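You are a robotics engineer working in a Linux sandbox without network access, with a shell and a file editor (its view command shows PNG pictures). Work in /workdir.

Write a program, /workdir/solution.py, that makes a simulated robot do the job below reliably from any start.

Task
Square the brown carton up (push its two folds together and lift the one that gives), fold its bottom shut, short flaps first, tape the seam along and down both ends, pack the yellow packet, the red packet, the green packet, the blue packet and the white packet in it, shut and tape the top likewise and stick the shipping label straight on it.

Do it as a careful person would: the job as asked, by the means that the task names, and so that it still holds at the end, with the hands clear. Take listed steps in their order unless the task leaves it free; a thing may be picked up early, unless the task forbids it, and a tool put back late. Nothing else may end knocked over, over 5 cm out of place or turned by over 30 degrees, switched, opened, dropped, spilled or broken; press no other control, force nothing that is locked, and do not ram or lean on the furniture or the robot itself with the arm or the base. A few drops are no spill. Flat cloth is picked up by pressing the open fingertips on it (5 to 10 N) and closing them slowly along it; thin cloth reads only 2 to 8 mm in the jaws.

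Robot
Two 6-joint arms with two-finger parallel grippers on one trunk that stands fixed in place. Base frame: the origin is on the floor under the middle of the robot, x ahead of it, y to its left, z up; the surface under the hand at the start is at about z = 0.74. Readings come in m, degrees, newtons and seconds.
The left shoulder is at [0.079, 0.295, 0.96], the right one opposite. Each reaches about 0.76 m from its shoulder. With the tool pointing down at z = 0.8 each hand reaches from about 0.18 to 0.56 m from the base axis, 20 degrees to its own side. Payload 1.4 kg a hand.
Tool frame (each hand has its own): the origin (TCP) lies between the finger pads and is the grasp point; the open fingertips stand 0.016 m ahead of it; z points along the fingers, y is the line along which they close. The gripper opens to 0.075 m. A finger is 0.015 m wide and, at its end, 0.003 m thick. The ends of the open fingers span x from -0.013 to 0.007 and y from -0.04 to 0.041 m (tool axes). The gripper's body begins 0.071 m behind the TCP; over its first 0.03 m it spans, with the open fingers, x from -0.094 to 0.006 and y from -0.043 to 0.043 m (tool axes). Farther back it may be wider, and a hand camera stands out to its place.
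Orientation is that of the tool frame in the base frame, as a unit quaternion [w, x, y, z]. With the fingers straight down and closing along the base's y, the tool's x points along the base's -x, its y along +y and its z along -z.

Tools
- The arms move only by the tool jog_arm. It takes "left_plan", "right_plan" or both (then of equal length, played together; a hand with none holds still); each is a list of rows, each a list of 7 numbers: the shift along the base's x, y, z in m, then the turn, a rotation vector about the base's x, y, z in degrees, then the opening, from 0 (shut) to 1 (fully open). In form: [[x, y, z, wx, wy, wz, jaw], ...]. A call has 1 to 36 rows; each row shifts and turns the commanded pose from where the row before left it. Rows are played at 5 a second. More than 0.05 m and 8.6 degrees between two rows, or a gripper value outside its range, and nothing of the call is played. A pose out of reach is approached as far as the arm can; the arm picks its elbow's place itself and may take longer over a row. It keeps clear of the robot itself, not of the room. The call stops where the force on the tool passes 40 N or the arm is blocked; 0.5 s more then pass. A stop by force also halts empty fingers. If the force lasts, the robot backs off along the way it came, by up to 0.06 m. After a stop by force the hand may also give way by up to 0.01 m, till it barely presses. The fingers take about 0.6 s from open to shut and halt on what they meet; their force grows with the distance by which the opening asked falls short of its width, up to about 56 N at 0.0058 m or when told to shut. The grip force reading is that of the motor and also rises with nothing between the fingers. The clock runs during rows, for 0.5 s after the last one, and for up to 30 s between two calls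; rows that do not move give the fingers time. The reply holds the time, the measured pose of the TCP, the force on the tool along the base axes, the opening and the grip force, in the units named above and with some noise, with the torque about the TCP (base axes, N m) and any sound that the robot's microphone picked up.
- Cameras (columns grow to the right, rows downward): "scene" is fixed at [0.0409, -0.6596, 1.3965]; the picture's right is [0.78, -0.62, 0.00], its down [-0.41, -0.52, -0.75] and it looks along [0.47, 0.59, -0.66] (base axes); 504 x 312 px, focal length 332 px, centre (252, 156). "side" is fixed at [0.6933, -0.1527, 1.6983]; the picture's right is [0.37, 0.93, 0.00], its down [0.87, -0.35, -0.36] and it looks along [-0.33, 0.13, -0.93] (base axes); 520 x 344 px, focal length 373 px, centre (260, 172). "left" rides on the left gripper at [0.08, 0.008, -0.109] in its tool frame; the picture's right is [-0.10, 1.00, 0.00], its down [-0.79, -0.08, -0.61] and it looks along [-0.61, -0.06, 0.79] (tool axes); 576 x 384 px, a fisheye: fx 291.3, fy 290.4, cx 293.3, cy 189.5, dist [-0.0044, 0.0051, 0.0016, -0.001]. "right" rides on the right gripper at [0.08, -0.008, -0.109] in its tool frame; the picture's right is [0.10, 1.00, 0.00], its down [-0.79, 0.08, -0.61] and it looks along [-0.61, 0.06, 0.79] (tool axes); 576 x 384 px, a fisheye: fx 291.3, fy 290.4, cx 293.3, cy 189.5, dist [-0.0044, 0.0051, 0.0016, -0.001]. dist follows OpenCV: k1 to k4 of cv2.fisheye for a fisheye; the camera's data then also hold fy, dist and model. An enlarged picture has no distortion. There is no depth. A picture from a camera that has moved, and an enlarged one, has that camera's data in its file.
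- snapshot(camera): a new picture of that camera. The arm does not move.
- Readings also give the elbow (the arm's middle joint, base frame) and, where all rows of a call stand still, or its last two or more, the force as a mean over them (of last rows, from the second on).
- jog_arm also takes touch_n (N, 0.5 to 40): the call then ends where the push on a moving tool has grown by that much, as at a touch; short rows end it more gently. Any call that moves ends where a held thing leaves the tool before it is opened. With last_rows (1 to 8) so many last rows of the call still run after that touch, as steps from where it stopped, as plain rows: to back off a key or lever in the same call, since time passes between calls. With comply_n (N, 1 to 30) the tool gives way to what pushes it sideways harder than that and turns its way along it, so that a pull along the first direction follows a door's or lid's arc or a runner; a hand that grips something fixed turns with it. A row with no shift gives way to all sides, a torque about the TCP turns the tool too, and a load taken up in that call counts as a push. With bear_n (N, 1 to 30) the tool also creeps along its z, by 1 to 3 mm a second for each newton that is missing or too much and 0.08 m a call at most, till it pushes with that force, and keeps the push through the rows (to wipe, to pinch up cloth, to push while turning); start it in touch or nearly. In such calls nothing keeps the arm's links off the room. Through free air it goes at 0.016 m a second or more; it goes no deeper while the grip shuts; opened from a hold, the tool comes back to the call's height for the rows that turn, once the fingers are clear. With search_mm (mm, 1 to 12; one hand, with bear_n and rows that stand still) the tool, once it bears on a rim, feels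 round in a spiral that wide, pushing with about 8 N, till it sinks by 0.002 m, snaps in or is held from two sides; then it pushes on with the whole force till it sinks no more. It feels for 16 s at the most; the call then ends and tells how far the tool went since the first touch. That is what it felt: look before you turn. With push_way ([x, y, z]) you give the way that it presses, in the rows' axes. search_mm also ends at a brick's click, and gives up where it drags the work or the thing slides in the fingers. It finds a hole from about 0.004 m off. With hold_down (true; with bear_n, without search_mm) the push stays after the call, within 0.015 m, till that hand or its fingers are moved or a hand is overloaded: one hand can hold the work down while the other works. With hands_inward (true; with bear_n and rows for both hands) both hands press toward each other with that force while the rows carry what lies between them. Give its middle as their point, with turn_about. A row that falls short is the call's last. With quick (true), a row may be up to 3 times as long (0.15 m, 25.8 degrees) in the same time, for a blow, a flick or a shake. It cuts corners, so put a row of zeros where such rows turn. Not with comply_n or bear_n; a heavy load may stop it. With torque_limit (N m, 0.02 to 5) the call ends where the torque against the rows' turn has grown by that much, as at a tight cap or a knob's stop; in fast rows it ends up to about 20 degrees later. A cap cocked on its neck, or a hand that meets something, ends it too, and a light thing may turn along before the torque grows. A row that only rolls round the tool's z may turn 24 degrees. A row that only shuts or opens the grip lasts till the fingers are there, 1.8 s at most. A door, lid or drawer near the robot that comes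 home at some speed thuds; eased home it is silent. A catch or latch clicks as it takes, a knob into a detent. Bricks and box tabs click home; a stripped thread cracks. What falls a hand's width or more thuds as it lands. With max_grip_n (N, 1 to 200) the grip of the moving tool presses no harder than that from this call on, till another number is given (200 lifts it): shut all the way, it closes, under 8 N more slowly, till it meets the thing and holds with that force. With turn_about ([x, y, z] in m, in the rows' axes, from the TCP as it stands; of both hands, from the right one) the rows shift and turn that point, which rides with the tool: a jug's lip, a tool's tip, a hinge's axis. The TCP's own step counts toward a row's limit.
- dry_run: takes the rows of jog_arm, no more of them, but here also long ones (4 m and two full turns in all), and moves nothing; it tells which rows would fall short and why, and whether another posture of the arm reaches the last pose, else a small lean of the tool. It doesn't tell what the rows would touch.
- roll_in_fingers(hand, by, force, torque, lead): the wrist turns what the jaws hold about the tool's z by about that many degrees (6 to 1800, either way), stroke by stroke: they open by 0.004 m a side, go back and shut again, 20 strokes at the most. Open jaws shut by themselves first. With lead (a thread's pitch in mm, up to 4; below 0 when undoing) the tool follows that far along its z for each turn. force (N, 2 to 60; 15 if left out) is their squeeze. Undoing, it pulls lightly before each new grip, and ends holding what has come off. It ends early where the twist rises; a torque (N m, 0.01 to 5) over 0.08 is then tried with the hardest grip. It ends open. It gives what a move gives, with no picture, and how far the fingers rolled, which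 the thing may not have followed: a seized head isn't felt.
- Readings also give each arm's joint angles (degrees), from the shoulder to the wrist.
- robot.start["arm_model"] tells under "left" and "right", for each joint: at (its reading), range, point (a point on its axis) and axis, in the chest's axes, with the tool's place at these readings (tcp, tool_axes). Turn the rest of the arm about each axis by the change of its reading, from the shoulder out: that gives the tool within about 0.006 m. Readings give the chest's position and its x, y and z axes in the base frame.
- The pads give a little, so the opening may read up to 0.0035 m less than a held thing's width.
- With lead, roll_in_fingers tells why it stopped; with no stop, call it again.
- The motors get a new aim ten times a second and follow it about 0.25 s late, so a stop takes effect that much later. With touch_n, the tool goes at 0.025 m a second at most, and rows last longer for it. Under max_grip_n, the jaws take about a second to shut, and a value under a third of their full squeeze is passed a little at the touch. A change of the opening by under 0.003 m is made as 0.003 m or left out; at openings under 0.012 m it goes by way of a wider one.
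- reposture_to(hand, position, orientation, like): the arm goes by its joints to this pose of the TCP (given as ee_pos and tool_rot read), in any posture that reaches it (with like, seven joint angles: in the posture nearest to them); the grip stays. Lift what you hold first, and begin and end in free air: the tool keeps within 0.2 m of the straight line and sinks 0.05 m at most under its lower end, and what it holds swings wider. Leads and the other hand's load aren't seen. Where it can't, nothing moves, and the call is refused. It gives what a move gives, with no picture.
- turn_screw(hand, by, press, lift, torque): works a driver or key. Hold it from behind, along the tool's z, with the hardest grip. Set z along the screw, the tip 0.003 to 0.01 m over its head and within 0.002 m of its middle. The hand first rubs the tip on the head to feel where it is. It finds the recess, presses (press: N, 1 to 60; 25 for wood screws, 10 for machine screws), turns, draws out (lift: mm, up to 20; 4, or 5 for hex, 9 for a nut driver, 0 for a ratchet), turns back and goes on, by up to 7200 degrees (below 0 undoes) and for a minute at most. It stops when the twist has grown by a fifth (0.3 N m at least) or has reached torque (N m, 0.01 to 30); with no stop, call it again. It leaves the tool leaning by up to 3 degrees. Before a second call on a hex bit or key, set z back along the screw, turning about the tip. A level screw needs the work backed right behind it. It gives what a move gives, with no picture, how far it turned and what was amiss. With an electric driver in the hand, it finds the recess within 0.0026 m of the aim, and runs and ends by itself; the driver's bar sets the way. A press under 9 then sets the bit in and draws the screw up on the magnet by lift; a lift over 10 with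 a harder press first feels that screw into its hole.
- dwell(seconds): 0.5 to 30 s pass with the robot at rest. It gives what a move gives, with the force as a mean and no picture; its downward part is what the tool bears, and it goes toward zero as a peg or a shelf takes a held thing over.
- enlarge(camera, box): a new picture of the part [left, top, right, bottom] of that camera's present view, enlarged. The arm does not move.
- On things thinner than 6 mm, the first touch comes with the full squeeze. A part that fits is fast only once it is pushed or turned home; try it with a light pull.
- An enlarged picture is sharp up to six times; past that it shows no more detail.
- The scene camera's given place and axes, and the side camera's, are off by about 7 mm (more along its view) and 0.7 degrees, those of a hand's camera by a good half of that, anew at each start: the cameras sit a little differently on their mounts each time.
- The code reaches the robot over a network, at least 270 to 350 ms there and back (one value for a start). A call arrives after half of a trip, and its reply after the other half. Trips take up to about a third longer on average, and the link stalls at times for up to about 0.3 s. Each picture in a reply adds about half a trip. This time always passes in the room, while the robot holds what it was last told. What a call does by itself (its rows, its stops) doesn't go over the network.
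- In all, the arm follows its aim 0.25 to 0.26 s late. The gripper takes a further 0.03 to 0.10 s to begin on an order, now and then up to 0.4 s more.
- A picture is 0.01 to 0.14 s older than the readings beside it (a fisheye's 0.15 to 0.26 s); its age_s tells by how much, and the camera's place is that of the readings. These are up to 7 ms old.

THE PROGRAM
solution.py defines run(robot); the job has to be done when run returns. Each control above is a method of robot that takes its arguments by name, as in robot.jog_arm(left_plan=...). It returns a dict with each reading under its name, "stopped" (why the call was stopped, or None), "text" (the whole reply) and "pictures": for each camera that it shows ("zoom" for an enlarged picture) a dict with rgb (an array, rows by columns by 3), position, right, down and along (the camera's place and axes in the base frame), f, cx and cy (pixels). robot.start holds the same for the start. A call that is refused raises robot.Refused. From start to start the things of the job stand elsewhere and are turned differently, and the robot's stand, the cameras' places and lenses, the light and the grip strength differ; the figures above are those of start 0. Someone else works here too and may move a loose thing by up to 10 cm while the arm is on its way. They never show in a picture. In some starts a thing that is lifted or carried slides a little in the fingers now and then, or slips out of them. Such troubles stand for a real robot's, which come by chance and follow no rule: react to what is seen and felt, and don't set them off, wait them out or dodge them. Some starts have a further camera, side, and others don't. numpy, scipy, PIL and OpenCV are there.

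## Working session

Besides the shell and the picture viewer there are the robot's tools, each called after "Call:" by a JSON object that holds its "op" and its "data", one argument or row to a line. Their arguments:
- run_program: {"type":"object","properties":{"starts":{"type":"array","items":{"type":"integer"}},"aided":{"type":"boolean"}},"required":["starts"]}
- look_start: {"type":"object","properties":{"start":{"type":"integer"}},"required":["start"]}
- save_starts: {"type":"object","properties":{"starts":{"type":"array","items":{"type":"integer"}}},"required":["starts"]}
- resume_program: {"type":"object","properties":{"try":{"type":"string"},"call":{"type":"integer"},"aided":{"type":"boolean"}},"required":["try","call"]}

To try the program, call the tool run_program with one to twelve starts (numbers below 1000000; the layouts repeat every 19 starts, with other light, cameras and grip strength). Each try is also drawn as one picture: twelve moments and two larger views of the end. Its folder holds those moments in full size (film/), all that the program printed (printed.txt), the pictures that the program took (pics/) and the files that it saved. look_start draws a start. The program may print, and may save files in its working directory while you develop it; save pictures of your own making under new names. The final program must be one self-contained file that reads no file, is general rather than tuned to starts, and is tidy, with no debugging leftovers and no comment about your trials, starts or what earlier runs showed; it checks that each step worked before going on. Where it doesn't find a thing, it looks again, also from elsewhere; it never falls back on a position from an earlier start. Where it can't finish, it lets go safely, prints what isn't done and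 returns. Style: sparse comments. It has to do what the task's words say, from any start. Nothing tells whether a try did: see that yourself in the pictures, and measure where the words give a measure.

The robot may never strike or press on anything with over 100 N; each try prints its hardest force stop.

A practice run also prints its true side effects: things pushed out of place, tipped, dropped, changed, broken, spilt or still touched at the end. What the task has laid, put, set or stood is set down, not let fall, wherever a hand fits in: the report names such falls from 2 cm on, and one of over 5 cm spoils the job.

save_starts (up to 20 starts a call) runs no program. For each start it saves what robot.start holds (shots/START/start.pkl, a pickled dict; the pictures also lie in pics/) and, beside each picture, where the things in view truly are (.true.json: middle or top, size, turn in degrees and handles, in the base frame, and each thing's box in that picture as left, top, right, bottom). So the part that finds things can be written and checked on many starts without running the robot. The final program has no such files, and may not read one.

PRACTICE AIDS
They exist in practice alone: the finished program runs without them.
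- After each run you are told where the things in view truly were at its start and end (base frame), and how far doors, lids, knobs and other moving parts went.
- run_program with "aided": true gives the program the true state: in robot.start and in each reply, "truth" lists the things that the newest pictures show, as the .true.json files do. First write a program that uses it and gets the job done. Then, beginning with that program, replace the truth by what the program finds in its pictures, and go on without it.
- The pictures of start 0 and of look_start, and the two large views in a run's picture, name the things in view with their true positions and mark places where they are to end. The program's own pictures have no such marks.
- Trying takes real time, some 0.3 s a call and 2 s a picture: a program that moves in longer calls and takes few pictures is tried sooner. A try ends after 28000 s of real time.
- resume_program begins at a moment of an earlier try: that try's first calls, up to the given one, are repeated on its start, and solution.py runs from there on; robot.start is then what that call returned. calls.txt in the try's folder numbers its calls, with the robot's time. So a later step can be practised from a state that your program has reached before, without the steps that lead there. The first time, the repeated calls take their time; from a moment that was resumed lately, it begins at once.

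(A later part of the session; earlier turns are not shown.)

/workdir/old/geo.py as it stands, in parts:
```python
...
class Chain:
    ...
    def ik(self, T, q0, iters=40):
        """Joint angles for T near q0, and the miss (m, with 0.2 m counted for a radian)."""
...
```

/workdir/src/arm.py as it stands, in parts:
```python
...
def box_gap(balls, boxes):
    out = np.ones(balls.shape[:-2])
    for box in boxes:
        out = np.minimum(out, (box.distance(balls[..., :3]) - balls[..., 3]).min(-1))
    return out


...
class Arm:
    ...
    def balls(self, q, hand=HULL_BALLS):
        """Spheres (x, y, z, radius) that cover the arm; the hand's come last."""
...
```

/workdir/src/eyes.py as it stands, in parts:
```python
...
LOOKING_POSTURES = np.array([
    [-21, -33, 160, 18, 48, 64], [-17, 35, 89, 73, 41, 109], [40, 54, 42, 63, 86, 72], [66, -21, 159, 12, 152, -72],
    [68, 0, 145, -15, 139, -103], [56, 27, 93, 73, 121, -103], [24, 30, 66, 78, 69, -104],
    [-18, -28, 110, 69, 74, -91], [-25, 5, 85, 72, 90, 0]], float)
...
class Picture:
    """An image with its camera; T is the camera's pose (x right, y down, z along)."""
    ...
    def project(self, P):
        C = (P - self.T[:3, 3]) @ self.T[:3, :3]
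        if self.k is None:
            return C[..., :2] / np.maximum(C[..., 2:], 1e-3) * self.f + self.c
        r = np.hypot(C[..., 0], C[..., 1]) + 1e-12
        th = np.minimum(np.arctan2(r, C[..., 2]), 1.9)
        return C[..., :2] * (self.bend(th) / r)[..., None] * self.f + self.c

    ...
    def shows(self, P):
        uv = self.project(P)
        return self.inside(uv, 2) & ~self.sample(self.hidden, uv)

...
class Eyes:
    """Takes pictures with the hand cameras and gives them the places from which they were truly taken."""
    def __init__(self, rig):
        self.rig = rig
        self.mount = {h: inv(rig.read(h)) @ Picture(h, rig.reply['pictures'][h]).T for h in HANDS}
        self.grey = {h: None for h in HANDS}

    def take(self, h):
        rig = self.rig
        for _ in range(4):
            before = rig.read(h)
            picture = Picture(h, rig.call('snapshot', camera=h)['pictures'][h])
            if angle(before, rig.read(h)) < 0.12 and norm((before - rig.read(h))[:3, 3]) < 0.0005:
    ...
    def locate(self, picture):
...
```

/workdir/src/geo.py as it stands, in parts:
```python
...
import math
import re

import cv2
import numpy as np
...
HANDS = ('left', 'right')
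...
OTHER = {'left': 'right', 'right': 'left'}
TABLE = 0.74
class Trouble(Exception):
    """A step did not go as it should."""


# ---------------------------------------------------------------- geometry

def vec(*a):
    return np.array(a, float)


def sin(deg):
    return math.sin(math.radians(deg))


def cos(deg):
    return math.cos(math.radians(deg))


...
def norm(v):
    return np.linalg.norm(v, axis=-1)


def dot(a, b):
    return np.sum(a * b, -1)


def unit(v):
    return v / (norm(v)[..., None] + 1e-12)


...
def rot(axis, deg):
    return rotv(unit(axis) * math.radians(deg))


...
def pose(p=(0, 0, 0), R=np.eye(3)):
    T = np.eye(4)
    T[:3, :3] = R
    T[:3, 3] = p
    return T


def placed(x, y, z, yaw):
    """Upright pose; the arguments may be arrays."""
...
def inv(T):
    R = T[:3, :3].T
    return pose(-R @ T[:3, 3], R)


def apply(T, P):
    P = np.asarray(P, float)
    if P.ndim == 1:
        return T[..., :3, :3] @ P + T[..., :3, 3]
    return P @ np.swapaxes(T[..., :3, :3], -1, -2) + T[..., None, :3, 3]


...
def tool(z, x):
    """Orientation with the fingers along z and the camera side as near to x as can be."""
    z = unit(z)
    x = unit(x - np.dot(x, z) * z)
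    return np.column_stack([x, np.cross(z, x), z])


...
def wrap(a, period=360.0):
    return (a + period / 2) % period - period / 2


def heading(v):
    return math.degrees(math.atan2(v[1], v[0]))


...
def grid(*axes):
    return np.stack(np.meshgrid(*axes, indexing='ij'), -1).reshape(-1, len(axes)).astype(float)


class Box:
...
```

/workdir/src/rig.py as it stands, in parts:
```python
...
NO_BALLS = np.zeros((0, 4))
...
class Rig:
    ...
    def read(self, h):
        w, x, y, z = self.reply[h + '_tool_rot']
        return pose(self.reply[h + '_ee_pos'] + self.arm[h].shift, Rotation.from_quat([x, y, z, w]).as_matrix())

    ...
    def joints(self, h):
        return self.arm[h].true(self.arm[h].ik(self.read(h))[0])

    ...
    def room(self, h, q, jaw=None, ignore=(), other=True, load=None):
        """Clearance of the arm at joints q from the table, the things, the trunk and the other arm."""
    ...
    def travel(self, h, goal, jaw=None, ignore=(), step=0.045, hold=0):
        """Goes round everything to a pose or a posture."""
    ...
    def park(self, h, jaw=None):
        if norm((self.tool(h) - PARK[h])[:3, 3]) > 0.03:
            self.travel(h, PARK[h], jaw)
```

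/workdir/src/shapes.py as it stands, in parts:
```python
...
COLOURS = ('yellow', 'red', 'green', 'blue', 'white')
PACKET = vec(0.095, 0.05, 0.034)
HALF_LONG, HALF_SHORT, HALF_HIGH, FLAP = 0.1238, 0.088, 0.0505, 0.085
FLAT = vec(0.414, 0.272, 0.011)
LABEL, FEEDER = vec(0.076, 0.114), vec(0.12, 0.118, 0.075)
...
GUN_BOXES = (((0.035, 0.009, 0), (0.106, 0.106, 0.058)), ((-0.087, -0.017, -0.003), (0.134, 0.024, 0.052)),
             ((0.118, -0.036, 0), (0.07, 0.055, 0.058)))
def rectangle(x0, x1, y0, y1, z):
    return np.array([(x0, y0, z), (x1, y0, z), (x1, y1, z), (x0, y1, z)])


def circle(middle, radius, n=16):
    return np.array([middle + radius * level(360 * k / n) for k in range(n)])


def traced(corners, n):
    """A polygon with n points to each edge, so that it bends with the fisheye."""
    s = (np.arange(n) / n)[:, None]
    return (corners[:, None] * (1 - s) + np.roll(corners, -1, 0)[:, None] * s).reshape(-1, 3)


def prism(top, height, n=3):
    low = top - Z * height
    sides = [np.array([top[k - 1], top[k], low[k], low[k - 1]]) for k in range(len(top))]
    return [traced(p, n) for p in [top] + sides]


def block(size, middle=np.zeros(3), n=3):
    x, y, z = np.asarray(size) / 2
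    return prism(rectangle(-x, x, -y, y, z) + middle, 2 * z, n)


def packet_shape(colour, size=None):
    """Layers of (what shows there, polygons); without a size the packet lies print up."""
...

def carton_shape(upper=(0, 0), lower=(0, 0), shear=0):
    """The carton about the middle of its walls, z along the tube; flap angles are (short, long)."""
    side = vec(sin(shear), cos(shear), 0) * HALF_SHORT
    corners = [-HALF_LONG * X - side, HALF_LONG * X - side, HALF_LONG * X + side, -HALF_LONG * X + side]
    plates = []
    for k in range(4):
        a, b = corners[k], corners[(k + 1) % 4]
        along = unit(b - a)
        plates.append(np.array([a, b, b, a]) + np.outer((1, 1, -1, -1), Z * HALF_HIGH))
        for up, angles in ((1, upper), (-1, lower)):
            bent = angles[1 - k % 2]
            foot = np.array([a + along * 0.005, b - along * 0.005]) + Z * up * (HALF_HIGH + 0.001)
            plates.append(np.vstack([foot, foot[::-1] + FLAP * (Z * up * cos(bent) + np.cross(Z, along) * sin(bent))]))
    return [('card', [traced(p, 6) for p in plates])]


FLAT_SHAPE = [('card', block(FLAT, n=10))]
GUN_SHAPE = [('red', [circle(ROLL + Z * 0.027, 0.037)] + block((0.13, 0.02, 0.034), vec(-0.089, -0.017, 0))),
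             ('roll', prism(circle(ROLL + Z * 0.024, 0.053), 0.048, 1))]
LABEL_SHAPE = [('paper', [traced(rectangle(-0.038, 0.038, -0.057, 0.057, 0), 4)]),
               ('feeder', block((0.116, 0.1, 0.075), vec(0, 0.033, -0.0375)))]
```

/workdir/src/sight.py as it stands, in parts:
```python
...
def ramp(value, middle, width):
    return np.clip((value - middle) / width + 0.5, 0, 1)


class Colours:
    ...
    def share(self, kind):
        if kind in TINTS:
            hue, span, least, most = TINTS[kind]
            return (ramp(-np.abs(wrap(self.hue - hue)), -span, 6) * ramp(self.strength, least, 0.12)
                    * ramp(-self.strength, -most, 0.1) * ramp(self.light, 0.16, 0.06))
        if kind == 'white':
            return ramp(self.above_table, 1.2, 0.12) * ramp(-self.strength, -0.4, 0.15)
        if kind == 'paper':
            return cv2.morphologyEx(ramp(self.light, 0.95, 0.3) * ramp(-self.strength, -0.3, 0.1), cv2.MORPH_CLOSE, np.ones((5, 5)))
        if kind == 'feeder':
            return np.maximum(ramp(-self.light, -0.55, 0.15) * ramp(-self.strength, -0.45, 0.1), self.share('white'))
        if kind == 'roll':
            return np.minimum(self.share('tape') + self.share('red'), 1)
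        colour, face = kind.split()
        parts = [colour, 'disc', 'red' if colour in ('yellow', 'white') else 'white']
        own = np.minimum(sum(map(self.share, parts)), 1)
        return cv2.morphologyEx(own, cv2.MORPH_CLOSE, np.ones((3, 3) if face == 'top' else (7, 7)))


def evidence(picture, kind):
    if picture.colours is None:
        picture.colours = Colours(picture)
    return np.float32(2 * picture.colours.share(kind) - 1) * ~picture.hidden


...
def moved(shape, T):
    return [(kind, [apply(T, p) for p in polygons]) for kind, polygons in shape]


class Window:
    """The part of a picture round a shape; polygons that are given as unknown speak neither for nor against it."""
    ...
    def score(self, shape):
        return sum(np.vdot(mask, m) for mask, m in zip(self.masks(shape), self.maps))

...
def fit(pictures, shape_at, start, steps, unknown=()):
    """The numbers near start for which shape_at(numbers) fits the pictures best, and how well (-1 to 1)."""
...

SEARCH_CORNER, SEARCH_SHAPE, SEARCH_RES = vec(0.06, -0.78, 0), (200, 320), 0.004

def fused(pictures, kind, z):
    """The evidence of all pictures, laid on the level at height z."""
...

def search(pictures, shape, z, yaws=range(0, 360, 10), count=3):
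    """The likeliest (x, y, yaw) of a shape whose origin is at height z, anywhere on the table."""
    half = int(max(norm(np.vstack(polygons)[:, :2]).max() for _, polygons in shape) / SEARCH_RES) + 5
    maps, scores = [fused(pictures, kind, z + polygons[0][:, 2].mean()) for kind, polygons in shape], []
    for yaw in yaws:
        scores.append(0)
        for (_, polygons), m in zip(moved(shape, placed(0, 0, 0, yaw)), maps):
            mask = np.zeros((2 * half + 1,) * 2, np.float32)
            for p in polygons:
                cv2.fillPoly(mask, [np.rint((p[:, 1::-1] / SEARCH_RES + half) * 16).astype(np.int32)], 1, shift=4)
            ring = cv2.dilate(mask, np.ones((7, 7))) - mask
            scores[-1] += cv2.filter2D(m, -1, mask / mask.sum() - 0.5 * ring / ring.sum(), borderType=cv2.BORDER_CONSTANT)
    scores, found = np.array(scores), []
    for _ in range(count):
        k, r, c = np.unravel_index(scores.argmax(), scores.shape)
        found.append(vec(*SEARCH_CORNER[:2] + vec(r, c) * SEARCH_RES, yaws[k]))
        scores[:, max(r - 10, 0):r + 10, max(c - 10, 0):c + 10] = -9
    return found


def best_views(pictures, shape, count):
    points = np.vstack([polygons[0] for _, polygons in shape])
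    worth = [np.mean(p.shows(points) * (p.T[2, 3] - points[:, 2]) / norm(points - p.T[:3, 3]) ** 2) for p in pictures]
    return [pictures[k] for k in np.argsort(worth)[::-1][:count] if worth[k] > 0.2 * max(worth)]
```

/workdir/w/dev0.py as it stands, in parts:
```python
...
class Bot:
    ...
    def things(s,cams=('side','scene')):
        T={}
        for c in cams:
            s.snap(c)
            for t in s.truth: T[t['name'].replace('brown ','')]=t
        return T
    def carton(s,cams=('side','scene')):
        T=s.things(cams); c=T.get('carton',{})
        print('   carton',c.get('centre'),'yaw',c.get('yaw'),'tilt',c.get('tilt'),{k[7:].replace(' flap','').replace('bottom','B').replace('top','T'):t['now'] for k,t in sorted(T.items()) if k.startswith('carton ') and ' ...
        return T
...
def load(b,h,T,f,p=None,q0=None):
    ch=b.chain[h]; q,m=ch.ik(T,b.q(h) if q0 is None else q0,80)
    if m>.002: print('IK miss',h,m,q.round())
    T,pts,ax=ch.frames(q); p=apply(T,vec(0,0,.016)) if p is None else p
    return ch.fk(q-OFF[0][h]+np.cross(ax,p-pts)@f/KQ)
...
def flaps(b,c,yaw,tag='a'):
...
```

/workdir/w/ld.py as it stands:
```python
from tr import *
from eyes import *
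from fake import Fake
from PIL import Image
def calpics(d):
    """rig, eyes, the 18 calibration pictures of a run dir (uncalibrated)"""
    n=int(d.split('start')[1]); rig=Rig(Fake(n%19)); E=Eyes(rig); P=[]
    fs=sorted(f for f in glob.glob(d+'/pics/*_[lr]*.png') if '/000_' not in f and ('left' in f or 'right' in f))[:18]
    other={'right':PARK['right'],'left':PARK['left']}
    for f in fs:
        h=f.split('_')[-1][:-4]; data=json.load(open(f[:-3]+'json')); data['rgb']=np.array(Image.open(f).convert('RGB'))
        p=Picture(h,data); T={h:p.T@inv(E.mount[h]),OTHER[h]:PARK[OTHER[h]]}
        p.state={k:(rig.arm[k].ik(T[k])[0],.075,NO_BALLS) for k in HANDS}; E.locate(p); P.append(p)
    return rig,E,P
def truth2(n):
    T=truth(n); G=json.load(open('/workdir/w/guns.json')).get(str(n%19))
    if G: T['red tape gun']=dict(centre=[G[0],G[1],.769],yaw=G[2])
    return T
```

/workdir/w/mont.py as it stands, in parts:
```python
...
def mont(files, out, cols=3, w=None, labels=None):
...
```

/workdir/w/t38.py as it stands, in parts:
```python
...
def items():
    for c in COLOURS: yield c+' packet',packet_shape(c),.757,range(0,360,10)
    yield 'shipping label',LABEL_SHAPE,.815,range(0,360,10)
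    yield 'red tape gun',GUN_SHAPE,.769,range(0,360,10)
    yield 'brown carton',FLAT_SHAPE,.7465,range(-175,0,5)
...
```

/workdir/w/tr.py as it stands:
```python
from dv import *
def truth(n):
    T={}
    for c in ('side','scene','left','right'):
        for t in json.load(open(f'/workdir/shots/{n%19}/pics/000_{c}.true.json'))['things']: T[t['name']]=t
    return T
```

View /workdir/w/a.png

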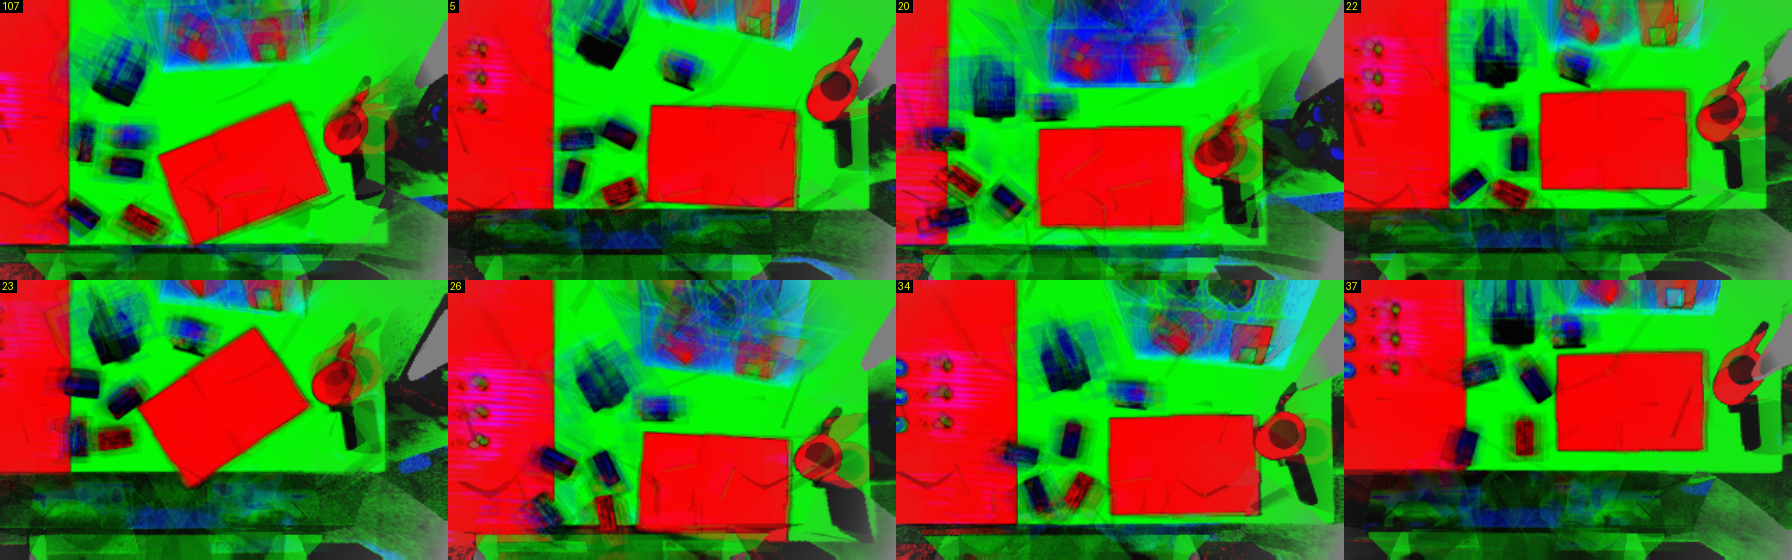

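```bash
cd /workdir/src; python3 - <<'E'
s=open('geo.py').read()
s=s.replace("import re\n","import re\nfrom dataclasses import dataclass, replace\n",1)
s=s.replace("""    x = unit(x - np.dot(x, z) * z)
    return np.column_stack([x, np.cross(z, x), z])""","""    x = unit(x - dot(x, z)[..., None] * z)
    return np.stack([x, np.cross(z, x), z], -1)""",1)
s=s.replace("""    T = np.eye(4)
    T[:3, :3] = R
    T[:3, 3] = p
    return T
""","""    T = np.zeros(R.shape[:-2] + (4, 4))
    T[..., :3, :3], T[..., :3, 3], T[..., 3, 3] = R, p, 1
    return T
""",1)
s=s.replace('''    """A step did not go as it should."""
''','''    """A step did not go as it should."""


def require(condition, otherwise):
    if not condition:
        raise Trouble(otherwise)
''',1)
open('geo.py','w').write(s)

s=open('shapes.py').read()
a=s.index("def carton_shape"); b=s.index("FLAT_SHAPE =")
s=s[:a]+'''@dataclass(frozen=True)
class Carton:
    """Lying, its upper end faces the robot. The angles are those of the upper end's flaps."""
    x: float
    y: float
    yaw: float
    shear: float = 0
    standing: bool = False
    floored: bool = False
    near: float = 0
    far: float = 0
    ends: float = 0

    @property
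    def deep(self):
        return SHUT if self.floored else HALF_HIGH + FLAP

    def at(self, z):
        return placed(self.x, self.y, z, self.yaw)

    def rim(self):
        return self.at(TABLE + self.deep + SHUT)

    def frame(self):
        if self.standing:
            return self.at(TABLE + self.deep)
        return self.at(TABLE + 0.004 + (HALF_SHORT - 0.004) * cos(self.shear)) @ pose(R=rot(X, 90))

    def plates(self):
        side = vec(sin(self.shear), cos(self.shear), 0) * HALF_SHORT
        corners = [-HALF_LONG * X - side, HALF_LONG * X - side, HALF_LONG * X + side, -HALF_LONG * X + side]
        plates = []
        for k, upper in enumerate((self.near, self.ends, self.far, self.ends)):
            a, b = corners[k], corners[(k + 1) % 4]
            along = unit(b - a)
            inward = vec(-along[1], along[0], 0)
            plates.append(np.array([a, b, b, a]) + np.outer((1, 1, -1, -1), Z * HALF_HIGH))
            for up, bent in ((1, upper), (-1, 90 * self.floored)):
                foot = np.array([a + along * 0.004, b - along * 0.004]) + Z * up * HALF_HIGH
                plates.append(np.vstack([foot, foot[::-1] + FLAP * (Z * up * cos(bent) + inward * sin(bent))]))
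        return apply(self.frame(), np.vstack(plates)).reshape(-1, 4, 3)

    def shape(self):
        return [('card', [traced(p, 6) for p in self.plates()])]

    def boxes(self):
        return [Box(pose(p.mean(0), tool(p[3] - p[0], p[1] - p[0])), (norm(p[1] - p[0]), 0.004, norm(p[3] - p[0])))
                for p in self.plates()]


'''+s[b:]
s=s.replace("HALF_LONG, HALF_SHORT, HALF_HIGH, FLAP = 0.1238, 0.088, 0.0505, 0.085","HALF_LONG, HALF_SHORT, HALF_HIGH, SHUT, FLAP = 0.1238, 0.088, 0.0505, 0.053, 0.085")
s+='''LEAFLET_SHAPE = [('white', [rectangle(0, 0.035, -0.2, 0.2, 0)])]
'''
open('shapes.py','w').write(s)
s=open('sight.py').read()
s=s.replace("""        if kind == 'white':""","""        if kind == 'table':
            return ramp(-self.strength, -0.13, 0.06) * ramp(self.light, 0.45, 0.1) * ramp(-self.light, -1.35, 0.15)
        if kind == 'white':""",1)
open('sight.py','w').write(s)
E
cat > room.py <<'E'
from sight import *

# ---------------------------------------------------------------- the room

UNEXPLORED = [Box(pose((0.65, 0, TABLE)), (1, 2, 0.2)), Box(pose((0.8, 0, 0.9)), (0.44, 2, 0.6))]
RESTING = (PACKET, PACKET[[0, 2, 1]], PACKET[[1, 2, 0]])
FEEDER_IN_LABEL = pose((0, 0.026, -0.0375))
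GOOD = 0.55


def step_in(profile, first, last):
    """The index from first to last at which a profile rises most."""
    return max(range(max(first, 3), min(last, len(profile) - 3)), key=lambda k: sum(profile[k:k + 3]) - sum(profile[k - 3:k]))


def outline(box):
    return [apply(box.T, p) for p in block(2 * box.half + 0.01)]


class Room:
    """What stands where, as far as it has been seen."""

    def __init__(self, rig):
        self.rig, self.eyes = rig, Eyes(rig)
        self.rng = np.random.default_rng(1)
        self.where, self.size, self.carton = {}, {colour: PACKET for colour in COLOURS}, None
        self.edge = self.right_edge = self.wood = None
        rig.things['unexplored'] = UNEXPLORED

    def parts(self, name, T):
        if name == 'gun':
            return [Box(T @ pose(middle), size) for middle, size in GUN_BOXES]
        if name == 'label':
            return [Box(T @ FEEDER_IN_LABEL, FEEDER), Box(T, (*LABEL, 0.002))]
        return [Box(T, self.size[name])]

    def put(self, name, T):
        self.where[name], self.rig.things[name] = T, self.parts(name, T)

    def put_carton(self, carton):
        self.carton, self.rig.things['carton'] = carton, carton.boxes()

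    def tour(self, spread=0):
        """Pictures of the whole table by both hands."""
        pictures = []
        for h in HANDS:
            self.rig.park(OTHER[h])
            for q in LOOKING_POSTURES + self.rng.uniform(-spread, spread, LOOKING_POSTURES.shape):
                self.rig.travel(h, q, STROKE, hold=2)
                pictures.append(self.eyes.take(h))
        return pictures

    def viewpoint(self, h, points, earlier=(), ignore=(), rise=(40, 88)):
        """A posture from which the camera has a free view of the points, unlike the earlier ones."""
        rig, arm, n, between = self.rig, self.rig.arm[h], 3000, self.rng.uniform
        middle = points.mean(0)
        radius = norm(points - middle).max()
        turn, up, tilt, roll = np.radians([between(0, 360, n), between(*rise, n), between(10, 26, n), between(0, 360, n)])
        way = np.stack([np.cos(turn) * np.cos(up), np.sin(turn) * np.cos(up), np.sin(up)], -1)
        sight = np.stack([-np.sin(tilt), between(-0.25, 0.25, n), np.cos(tilt)], -1)
        R = tool(-way, np.stack([np.cos(roll), np.sin(roll), 0 * roll], -1)) @ np.swapaxes(tool(sight, X), 1, 2)
        eye = middle + way * (between(0.2, 0.33, (n, 1)) + 0.7 * radius)
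        q, margin = arm.ik(pose(eye - R @ self.eyes.mount[h][:3, 3], R))
        keep = (margin > 6) & (np.abs(q[:, 4] - 90) < 65)
        q, eye, way, R = q[keep], eye[keep], way[keep], R[keep] @ self.eyes.mount[h][:3, :3]
        seen = self.eyes.bare[h].shows((points - eye[:, None]) @ R)
        cost = norm((q - rig.joints(h)) * (1.5, 1.5, 1, 0.7, 0.7, 0.5)) / 500 + 0.5 * norm(eye - middle)
        for picture in earlier:
            cost += 2 * np.maximum(way @ unit(picture.T[:3, 3] - middle) - 0.7, 0)
        best = np.argsort(cost - seen.mean(1))[:150]
        best = best[rig.room(h, q[best], jaw=STROKE) > 0.025][:40]
        require(len(best), f'the {h} hand finds no place to look from')
        rays = points[:, None] + (eye[best, None, None] - points[:, None]) * np.linspace(0.05, 0.95, 16)[:, None]
        rays = np.pad(rays, ((0, 0),) * 3 + ((0, 1),), constant_values=0.008)
        other = rig.arm[OTHER[h]].balls(rig.joints(OTHER[h]))
        clear = (gap(rays, other) > 0) & (box_gap(rays, rig.boxes(('unexplored', *ignore))) > 0)
        return q[best[np.argmin(cost[best] - (seen[best] & clear).mean(1))]]

    def look(self, hands, points, **how):
        pictures = []
        for h in hands:
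            self.rig.travel(h, self.viewpoint(h, points, pictures, **how), STROKE, hold=1)
            pictures.append(self.eyes.take(h))
        return pictures

    def clutter(self, but=()):
        """Polygons that may look like card."""
        boxes = [box for name, boxes in self.rig.things.items() if name not in ('carton', 'unexplored', *but) for box in boxes]
        return [traced(rectangle(0.1, 1.2, self.wood - 0.005, 1, TABLE), 10)] + [p for box in boxes for p in outline(box)]

    def survey(self, pictures):
        table, card = (fused(pictures, kind, TABLE) for kind in ('table', 'card'))
        row, column = (lambda x: round((x - SEARCH_CORNER[0]) / SEARCH_RES)), (lambda y: round((y - SEARCH_CORNER[1]) / SEARCH_RES))
        top = np.maximum(table, card)
        near = step_in(top[:, column(-0.5):column(0.3)].mean(1), row(0.1), row(0.36))
        right = step_in(top[near + 3:near + 70].mean(0), 0, column(-0.45))
        wood = step_in((card - table)[near + 3:near + 110].mean(0), column(0.1), column(0.5))
        self.edge = SEARCH_CORNER[0] + near * SEARCH_RES
        self.right_edge, self.wood = SEARCH_CORNER[1] + vec(right, wood) * SEARCH_RES
        x, y, yaw = search(pictures, LEAFLET_SHAPE, TABLE, range(-15, 16, 3), 1, lambda x, y: x > self.edge + 0.3)[0]
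        self.rig.things['leaflet'] = [Box(placed(x, y, TABLE, yaw) @ pose((0.1, 0, 0.15), rot(Y, 12)), (0.12, 0.44, 0.33))]
        for name in ('gun', 'label', 'green', 'blue', 'red', 'yellow', 'white'):
            if not self.pick_out(name, pictures):
                self.hunt(name)
        x, y, yaw = search(pictures, FLAT_SHAPE, TABLE, range(-175, 0, 5), 1, lambda x, y: y < self.wood - 0.15)[0]
        self.put_carton(Carton(x, y, yaw, shear=FLAT_SHEAR))
        self.fit_carton(best_views(pictures, self.carton.shape(), 5), [self.carton])
        del self.rig.things['unexplored']

    def forms(self, name, tumbled):
        """(shape, height of its origin, size) for the ways in which a thing may lie."""
        if name in COLOURS:
            return ([(packet_shape(name, size), TABLE + size[2] / 2, size) for size in RESTING] if tumbled
                    else [(packet_shape(name), TABLE + PACKET[2] / 2, PACKET)])
        return [(GUN_SHAPE, TABLE + 0.029, None) if name == 'gun' else (LABEL_SHAPE, TABLE + FEEDER[2], None)]

    def pick_out(self, name, pictures, near=None, tumbled=False):
        """Finds a thing in pictures, anywhere or where it was; True if it is there."""
        others = [T[:2, 3] for other, T in self.where.items() if other != name and other in self.rig.things]
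        yaws = range(-140, -39, 10) if name == 'label' else range(0, 360, 10)

        def vacant(x, y):
            return np.all([x > self.edge] + [np.hypot(x - a, y - b) > 0.045 for a, b in others], 0)

        results = []
        for shape, z, size in self.forms(name, tumbled):
            def shape_at(v):
                return moved(shape, placed(v[0], v[1], z, v[2]))

            starts = (search(pictures, shape, z, yaws, 3, vacant) if near is None
                      else [vec(*near[:2, 3], heading(near[:, 0]))])
            for start in starts:
                views = best_views(pictures, shape_at(start), 4)
                if views:
                    v, quality = fit(views, shape_at, start, (0.006, 0.006, 4))
                    results.append((quality, placed(v[0], v[1], z, v[2]), size))
                    if quality > 0.7:
                        break
        quality, T, size = max(results, key=lambda r: r[0], default=(0, None, None))
        if quality < GOOD:
            return False
        self.size[name] = size
        self.put(name, T)
        return True

    def again(self, name, pictures):
        """Finds a thing that has been seen before."""
        return any(self.pick_out(name, pictures, near, tumbled) for tumbled in (False, True)[:1 + (name in COLOURS)]
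                   for near in (self.where[name], None))

    def hunt(self, name):
        """Looks for a thing round its last place and then all over the table."""
        places = [vec(self.edge + x, y, TABLE) for y in (0.2, -0.05, -0.4) for x in (0.1, 0.32)]
        if name in self.where:
            places = [self.where[name][:3, 3]] + sorted(places, key=lambda p: norm(p - self.where[name][:3, 3]))
        self.rig.things.pop(name, None)
        for place in places:
            h = 'left' if place[1] > -0.1 else 'right'
            self.rig.park(OTHER[h])
            pictures = self.look([h, h], circle(place, 0.12, 8))
            if any(self.pick_out(name, pictures, None, tumbled) for tumbled in (False, True)[:1 + (name in COLOURS)]):
                return
        raise Trouble(f'the {name} is nowhere to be seen')

    def fit_carton(self, pictures, guesses, free=(), reach=0.0):
        """Fits the best of the guesses, tried within reach of where they stand; True if that matches."""
        names, clutter = ('x', 'y', 'yaw', *free), self.clutter()
        windows = [Window(p, guesses[0].shape(), reach + 0.1, clutter) for p in pictures]
        span = np.arange(-reach, reach + 0.001, 0.03)
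        guesses = [replace(c, x=c.x + dx, y=c.y + dy) for c in guesses for dx, dy in grid(span, span)]
        guess = max(guesses, key=lambda c: sum(w.score(shape) for shape in [c.shape()] for w in windows))

        def carton_at(v):
            return replace(guess, **dict(zip(names, map(float, v))))

        v, self.quality = fit(pictures, lambda v: carton_at(v).shape(), [getattr(guess, name) for name in names],
                              (0.012, 0.012, 4) + (8,) * len(free), clutter)
        if self.quality > GOOD:
            self.put_carton(carton_at(v))
        return self.quality > GOOD

    def see_carton(self, hands=HANDS, guesses=None, free=()):
        guesses, pictures = guesses or [self.carton], []
        for reach in (0, 0.12):
            pictures += self.look(hands, guesses[0].plates()[[0, 1, 3, 4, 6, 7, 9, 10], 2:].reshape(-1, 3), ignore=['carton'])
            if self.fit_carton(pictures, guesses, free, reach):
                return self.carton
        raise Trouble('the carton is not as expected')
E
python3 - <<'E'
s=open('/workdir/src/sight.py').read()
s=s.replace("def search(pictures, shape, z, yaws=range(0, 360, 10), count=3):","def search(pictures, shape, z, yaws, count, allowed):")
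s=s.replace("""    scores, found = np.array(scores), []
""","""    cells = SEARCH_CORNER[:2, None, None] + np.indices(SEARCH_SHAPE) * SEARCH_RES
    scores, found = np.where(allowed(*cells), scores, -9), []
""")
open('/workdir/src/sight.py','w').write(s)
s=open('/workdir/src/shapes.py').read()
s=s.replace("FLAT = vec(0.414, 0.272, 0.011)","FLAT_SHEAR = 87")
s=s.replace("FLAT_SHAPE = [('card', block(FLAT, n=10))]","FLAT_SHAPE = [('card', [rectangle(-0.21, 0.21, -0.136, 0.136, 0.01)])]")
open('/workdir/src/shapes.py','w').write(s)
s=open('/workdir/src/eyes.py').read()
s=s.replace("""        self.grey = {h: None for h in HANDS}
""","""        self.grey = {h: None for h in HANDS}
        self.bare = {h: Picture(h, rig.reply['pictures'][h]) for h in HANDS}
        for h, picture in self.bare.items():
            picture.state = {h: (rig.arm[h].zeroed, STROKE, NO_BALLS)}
            self.locate(picture)
            picture.T = pose()
""",1)
open('/workdir/src/eyes.py','w').write(s)
E
cd ../w; cat > t44.py <<'E'
from ld import *
from room import *
for n in map(int,sys.argv[1:]):
    rig,E,P=pickle.load(open(f'cal{n}.pkl','rb')); T=truth2(n); t0=time.process_time()
    for p in P: p.colours=None
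    R=Room.__new__(Room); R.rig=rig; R.eyes=E; R.where={}; R.size={c:PACKET for c in COLOURS}; rig.things['unexplored']=[]
    R.hunt=lambda name:print('  HUNT',name)
    R.survey(P); L=rig.things['leaflet'][0].T
    print(n,'cpu %.1f edge %.3f right %.3f wood %.3f'%(time.process_time()-t0,R.edge,R.right_edge,R.wood),'leaflet',L[:2,3].round(2),round(heading(L[:,0])),'q %.2f'%R.quality)
    o=''
    for k,name in [(c,c+' packet') for c in COLOURS]+[('gun','red tape gun'),('label','shipping label')]:
        if name in T and k in R.where: o+=' %s %s %.0f'%(k[:2],((R.where[k][:2,3]-T[name]['centre'][:2])*1000).round().astype(int),wrap(heading(R.where[k][:,0])-T[name]['yaw']))
    t=T['brown carton']; c=R.carton
    print('   ',o,'carton',(apply(inv(placed(*t['centre'],t['yaw'])),vec(c.x,c.y,.742))[:2]*1000).round(),round(c.yaw-t['yaw'],1))
E
timeout 550 python3 t44.py 107 5 20 22 23 26 34 37
```

```text
107 cpu 6.4 edge 0.164 right -0.508 wood 0.304 leaflet [ 0.76 -0.03] 3 q 0.87
     ye [-4  1] -0 re [-3  3] 0 gr [-3  2] 0 bl [-2  1] -0 wh [-2  1] 0 la [-7  3] -0 carton [87. -1.] 0.5
5 cpu 6.2 edge 0.264 right -0.700 wood 0.200 leaflet [ 0.91 -0.15] -15 q 0.89
     ye [-1 -2] 1 re [-1 -1] 1 gr [-2 -1] 0 bl [-1 -2] 0 wh [-2 -1] 0 gu [-1 -3] 0 la [-9  3] -0 carton [92. -2.] 0.1
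  HUNT label
20 cpu 6.9 edge 0.160 right -0.556 wood 0.352 leaflet [ 0.71 -0.15] 0 q 0.88
     ye [-2  2] 0 re [-3  2] 0 gr [-2  0] 1 bl [-3  3] -1 wh [-3  0] 1 gu [0 0] 1 carton [89. -4.] -0.1
22 cpu 6.2 edge 0.264 right -0.704 wood 0.200 leaflet [0.96 0.25] 0 q 0.88
     ye [-3 -1] -0 re [-1 -2] -0 gr [-1 -2] 0 bl [-1 -2] -0 wh [-1 -2] 1 gu [ 2 -6] -0 la [-8 -1] -0 carton [93. -1.] 0.2
23 cpu 6.5 edge 0.312 right -0.600 wood 0.300 leaflet [ 0.89 -0.16] 0 q 0.73
     ye [-2 -2] 2 re [-4 -1] -1 gr [-2 -1] -1 bl [-4 -1] 0 wh [-6  2] 1 gu [1 1] 1 la [-14  -4] 0 carton [90. -1.] 0.5
  HUNT label
26 cpu 7.1 edge 0.160 right -0.704 wood 0.196 leaflet [ 0.7  -0.15] -6 q 0.75
     ye [-4 -6] 2 re [-2 -4] 1 gr [ 0 -5] -0 bl [-4 -6] 1 wh [-1 -4] 0 gu [ 2 -7] 3 carton [96.  0.] 0.7
34 cpu 6.7 edge 0.164 right -0.748 wood 0.152 leaflet [ 0.72 -0.39] -6 q 0.94
     ye [-3  2] -2 re [-2  2] -0 gr [0 2] -0 bl [-2  3] 0 wh [-1  2] 2 gu [2 0] -0 la [-8  0] 1 carton [90. -1.] 0.5
37 cpu 6.1 edge 0.316 right -0.748 wood 0.152 leaflet [ 0.86 -0.36] 0 q 0.87
     ye [1 1] -0 re [1 1] -0 gr [0 1] -0 bl [1 0] 1 wh [-3 -1] 0 gu [-1 -2] -1 la [-4  0] -0 carton [90. -1.] -0.0
```

```bash
cd /workdir/w; sed -i 's/vec(0.06, -0.78, 0), (200, 320), 0.004/vec(0.06, -0.82, 0), (220, 332), 0.004/' ../src/sight.py; sed -i 's/lambda x, y: x > self.edge + 0.3)\[0\]/\n                           lambda x, y: (x > self.edge + 0.3) \& (y < self.wood - 0.2))[0]/' ../src/room.py; sed -i 's/1, $/1,/' ../src/room.py
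cat > t45.py <<'E'
from ld import *
from room import *
ims=[]
for n in (20,26,23,5):
    rig,E,P=pickle.load(open(f'cal{n}.pkl','rb')); t=truth2(n)['shipping label']; L=placed(*t['centre'],t['yaw']); S=moved(LABEL_SHAPE,L)
    for p in P: p.colours=None
    for p in best_views(P,S,2):
        uv=p.project(L[:3,3]).astype(int); k=5
        def crop(im): return cv2.resize(cv2.copyMakeBorder(im,80,80,80,80,0)[uv[1]:uv[1]+160,uv[0]:uv[0]+160],None,fx=2.5,fy=2.5)
        a=crop(p.rgb); e=crop(np.uint8(np.dstack([evidence(p,'paper'),evidence(p,'feeder'),0*evidence(p,'feeder')])*127+127))
        for im in(a,e):
          for kind,polys in S:
            for q in polys: cv2.polylines(im,[np.int32((p.project(q)-uv+80.5)*2.5)],True,(255,0,255),1)
        ims+=[a,e]
mont(ims,'a.png',4,w=340)
E
python3 t45.py
```

```text
Traceback (most recent call last):
  File "/workdir/w/t45.py", line 10, in <module>
    a=crop(p.rgb); e=crop(np.uint8(np.dstack([evidence(p,'paper'),evidence(p,'feeder'),0*evidence(p,'feeder')])*127+127))
  File "/workdir/w/t45.py", line 9, in crop
    def crop(im): return cv2.resize(cv2.copyMakeBorder(im,80,80,80,80,0)[uv[1]:uv[1]+160,uv[0]:uv[0]+160],None,fx=2.5,fy=2.5)
                         ~~~~~~~~~~^^^^^^^^^^^^^^^^^^^^^^^^^^^^^^^^^^^^^^^^^^^^^^^^^^^^^^^^^^^^^^^^^^^^^^^^^^^^^^^^^^^^^^^^^^
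cv2.error: OpenCV(4.12.0) /io/opencv/modules/imgproc/src/resize.cpp:4208: error: (-215:Assertion failed) !ssize.empty() in function 'resize'
```

View /workdir/w/a.png

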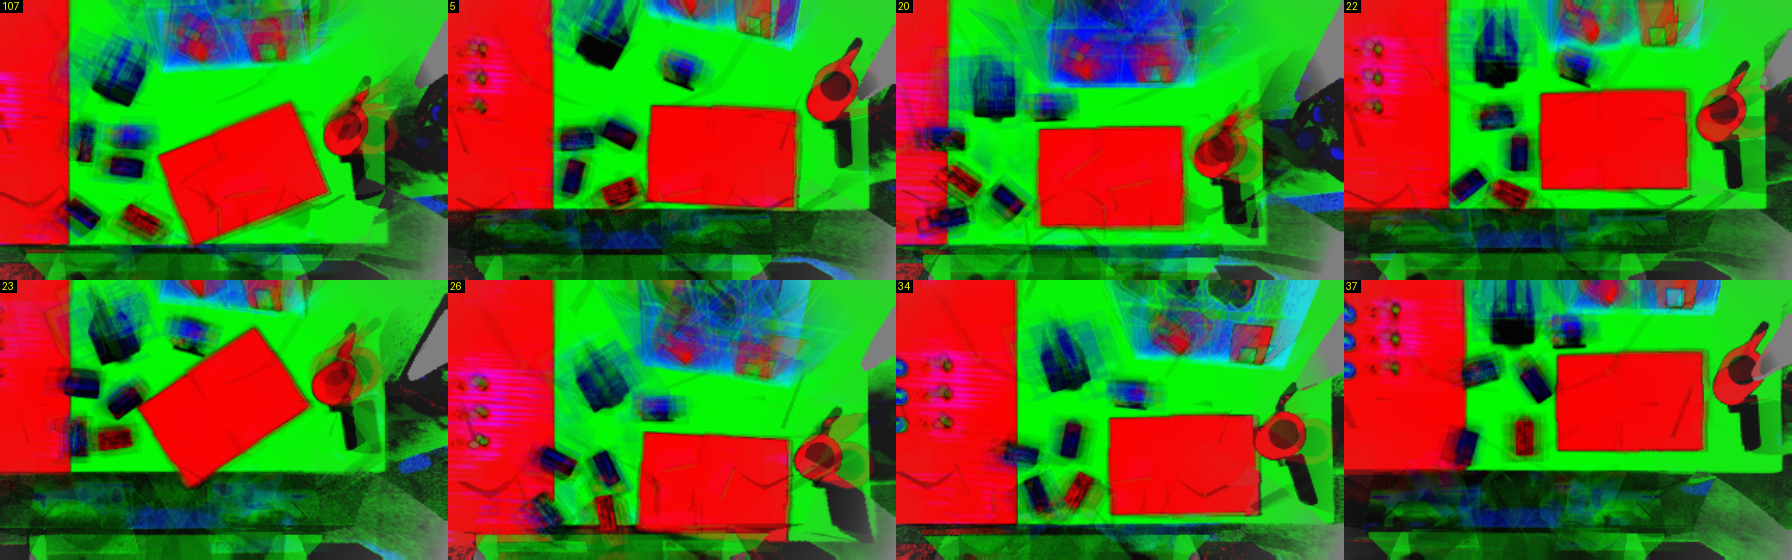

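```bash
cd /workdir/w; sed -i 's/uv=p.project(L\[:3,3\]).astype(int); k=5/uv=np.clip(p.project(L[:3,3]),0,(575,383)).astype(int)/' t45.py; rm a.png; python3 t45.py
```

```text
(no output)
```

View /workdir/w/a.png

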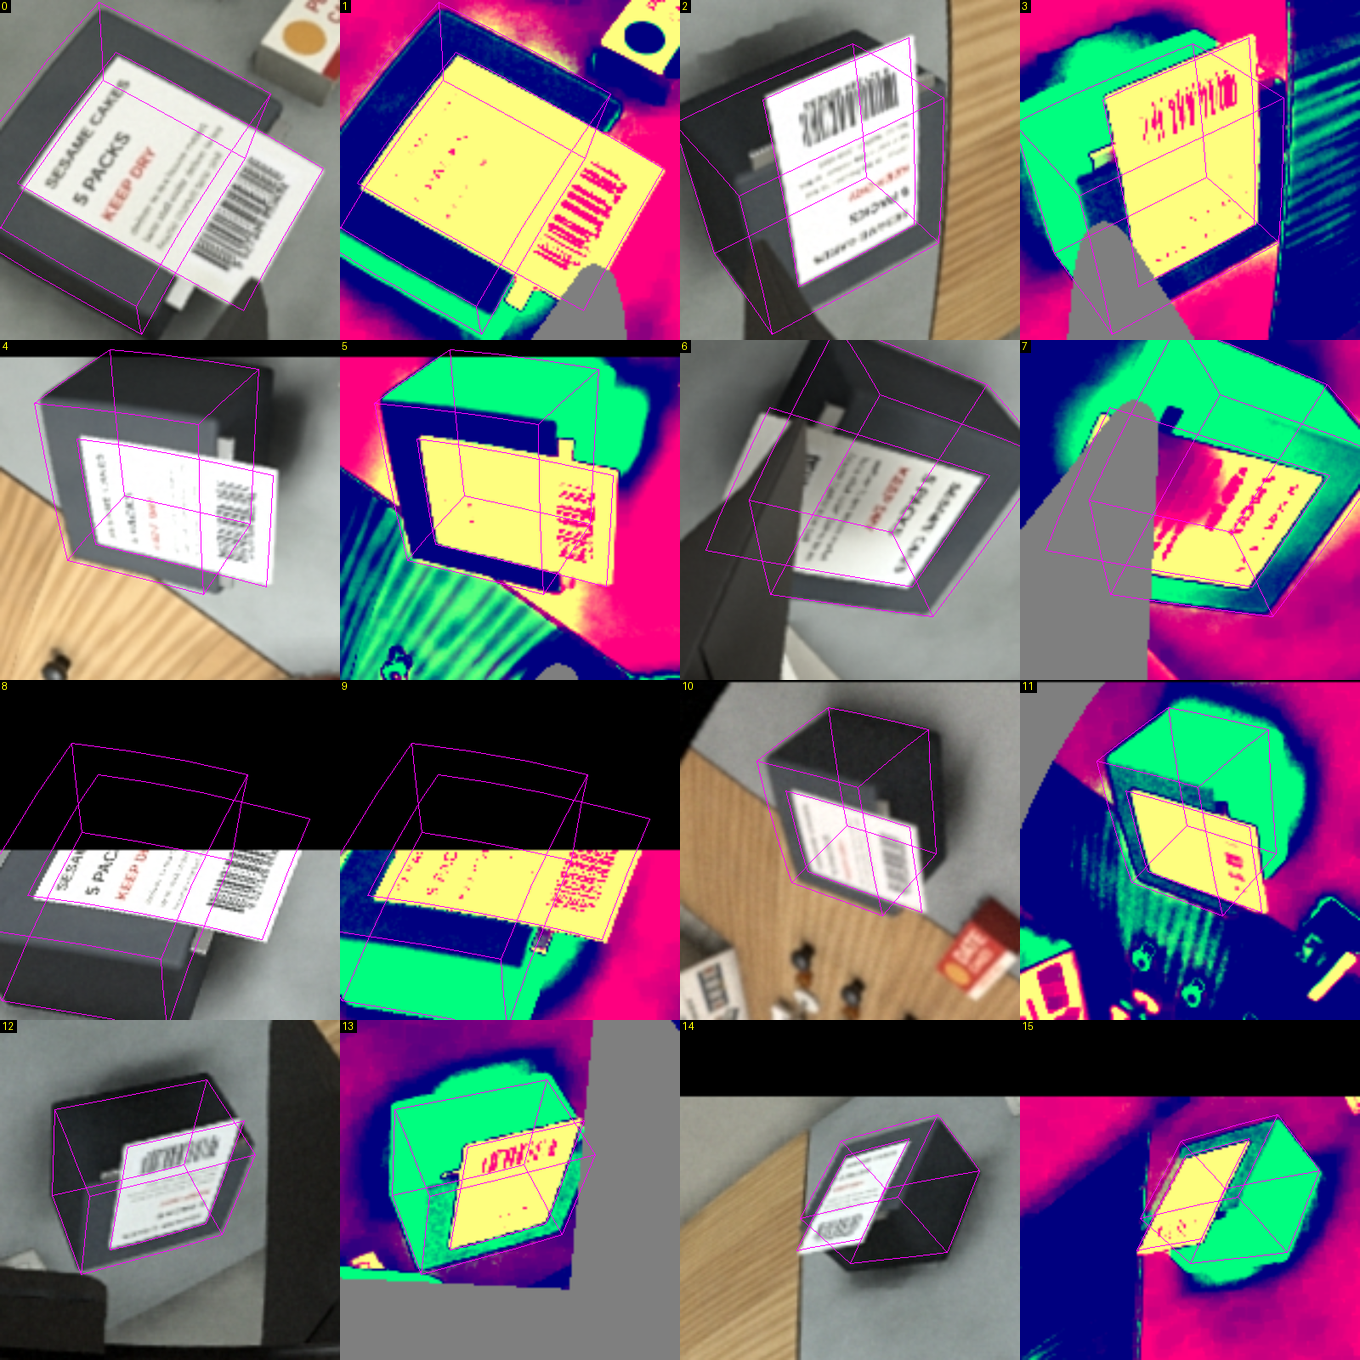

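```bash
cd /workdir/src; python3 - <<'E'
s=open('sight.py').read()
a=s.index("        if kind == 'paper':"); b=s.index("        if kind == 'roll':")
s=s[:a]+"""        if kind == 'paper':
            return cv2.morphologyEx(self.share('white'), cv2.MORPH_CLOSE, np.ones((5, 5)))
        if kind == 'feeder':
            dark = ramp(-self.light, -0.8, 0.2) * ramp(-self.strength, -0.3, 0.1)
            return cv2.morphologyEx(np.maximum(dark, self.share('white')), cv2.MORPH_CLOSE, np.ones((5, 5)))
"""+s[b:]
open('sight.py','w').write(s)
s=open('shapes.py').read()
s=s.replace("('feeder', block((0.116, 0.1, 0.075), vec(0, 0.033, -0.0375)))]","('feeder', [traced(rectangle(-0.056, 0.056, -0.022, 0.079, 0), 4)])]")
open('shapes.py','w').write(s)
E
cd ../w; python3 - <<'E'
s=open('t44.py').read()
s=s.replace("for n in map(int","import room\nf0=room.fit\ndef f1(*a):\n    r=f0(*a); Q.append(round(r[1],2)); return r\nroom.fit=f1\nfor n in map(int").replace("t0=time.process_time()\n","t0=time.process_time(); Q=[]\n").replace("'q %.2f'%R.quality","Q")
open('t44.py','w').write(s)
E
timeout 550 python3 t44.py 107 5 20 22 23 26 34 37
```

```text
107 cpu 6.2 edge 0.164 right -0.508 wood 0.304 leaflet [ 0.76 -0.03] 3 [0.77, 0.62, 0.21, 0.19, 0.9, 0.79, 0.87, 0.69, 0.28, 0.27, 0.82, 0.87]
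     ye [-4  1] -0 re [-3  3] 0 gr [-3  2] 0 bl [-2  1] -0 wh [-2  1] 0 la [-4  1] 0 carton [87. -1.] 0.5
5 cpu 5.9 edge 0.264 right -0.700 wood 0.200 leaflet [ 0.9  -0.14] -9 [0.77, 0.67, 0.63, 0.41, 0.88, 0.87, 0.86, 0.72, 0.81, 0.89]
     ye [-1 -2] 1 re [-1 -1] 1 gr [-2 -1] 0 bl [-1 -2] 0 wh [-2 -1] 0 gu [-1 -3] 0 la [-7  2] 1 carton [92. -2.] 0.1
20 cpu 6.6 edge 0.160 right -0.556 wood 0.352 leaflet [ 0.71 -0.15] 0 [0.82, 0.65, 0.6, 0.16, 0.82, 0.66, 0.45, 0.34, 0.79, 0.66, 0.26, 0.18, 0.84, 0.88]
     ye [-2  2] 0 re [-3  2] 0 gr [-2  0] 1 bl [-3  3] -1 wh [-3  0] 1 gu [0 0] 1 la [-2  1] 1 carton [89. -4.] -0.1
22 cpu 5.9 edge 0.264 right -0.704 wood 0.200 leaflet [ 1.04 -0.  ] 0 [0.73, 0.7, 0.91, 0.83, 0.88, 0.7, 0.8, 0.88]
     ye [-3 -1] -0 re [-1 -2] -0 gr [-1 -2] 0 bl [-1 -2] -0 wh [-1 -2] 1 gu [ 2 -6] -0 la [-3 -1] -0 carton [93. -1.] 0.2
23 cpu 6.2 edge 0.312 right -0.600 wood 0.300 leaflet [ 0.89 -0.16] 0 [0.78, 0.53, 0.58, 0.54, 0.82, 0.79, 0.77, 0.76, 0.75, 0.73]
     ye [-2 -2] 2 re [-4 -1] -1 gr [-2 -1] -1 bl [-4 -1] 0 wh [-6  2] 1 gu [1 1] 1 la [-6 -1] 1 carton [90. -1.] 0.5
26 cpu 6.3 edge 0.160 right -0.704 wood 0.196 leaflet [ 0.7  -0.15] -6 [0.72, 0.58, 0.21, 0.14, 0.87, 0.66, 0.44, 0.57, 0.82, 0.61, 0.29, 0.37, 0.82, 0.75]
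     ye [-4 -6] 2 re [-2 -4] 1 gr [ 0 -5] -0 bl [-4 -6] 1 wh [-1 -4] 0 gu [ 2 -7] 3 la [-2 -4] 0 carton [96.  0.] 0.7
34 cpu 6.4 edge 0.164 right -0.748 wood 0.152 leaflet [ 0.72 -0.39] -6 [0.73, 0.73, 0.92, 0.85, 0.83, 0.58, 0.34, 0.26, 0.8, 0.94]
     ye [-3  2] -2 re [-2  2] -0 gr [0 2] -0 bl [-2  3] 0 wh [-1  2] 2 gu [2 0] -0 la [-2  2] 1 carton [90. -1.] 0.5
37 cpu 6.0 edge 0.316 right -0.748 wood 0.152 leaflet [ 0.86 -0.36] 0 [0.78, 0.63, 0.6, 0.35, 0.82, 0.77, 0.85, 0.8, 0.79, 0.87]
     ye [1 1] -0 re [1 1] -0 gr [0 1] -0 bl [1 0] 1 wh [-3 -1] 0 gu [-1 -2] -1 la [-3  0] -0 carton [90. -1.] -0.0
```

```bash
cd /workdir/w; sed -i 's/GOOD = 0.55/GOOD = 0.5/; s/(x > self.edge + 0.3) \& (y/(abs(x - self.edge - 0.45) < 0.12) \& (y/' ../src/room.py; cat > t46.py <<'E'
from ld import *
from room import *
for n in (107,20,34,37,5):
    rig,E,P=pickle.load(open(f'cal{n}.pkl','rb')); T=truth2(n); t=T['brown carton']; C=placed(*t['centre'][:2],.74,t['yaw'])
    for p in P: p.colours=None
    f=lambda x:[('card',[apply(C,p) for p in prism(rectangle(*x,.012),.012,8)])]
    x,q=fit(best_views(P,f([-.12,.29,-.135,.135]),5),f,[-.12,.29,-.135,.135],[.004]*4); print(n,x*1000,q)
print({k:(v['centre'],v['size']) for k,v in truth(0).items() if 'carton' in k})
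E
python3 t46.py
```

```text
107 [-116.8251  285.4672 -135.0785  132.9015] 0.907612681388855
20 [-117.0648  286.0186 -138.0865  131.1406] 0.9051331877708435
34 [-116.7013  289.864  -136.4943  131.9613] 0.8677418231964111
37 [-116.4846  288.2116 -132.4572  132.1538] 0.9099923372268677
5 [-114.3357  290.2755 -134.4179  132.6079] 0.8927931785583496Traceback (most recent call last):
  File "/workdir/w/t46.py", line 8, in <module>
    print({k:(v['centre'],v['size']) for k,v in truth(0).items() if 'carton' in k})
              ~^^^^^^^^^^
KeyError: 'centre'
```

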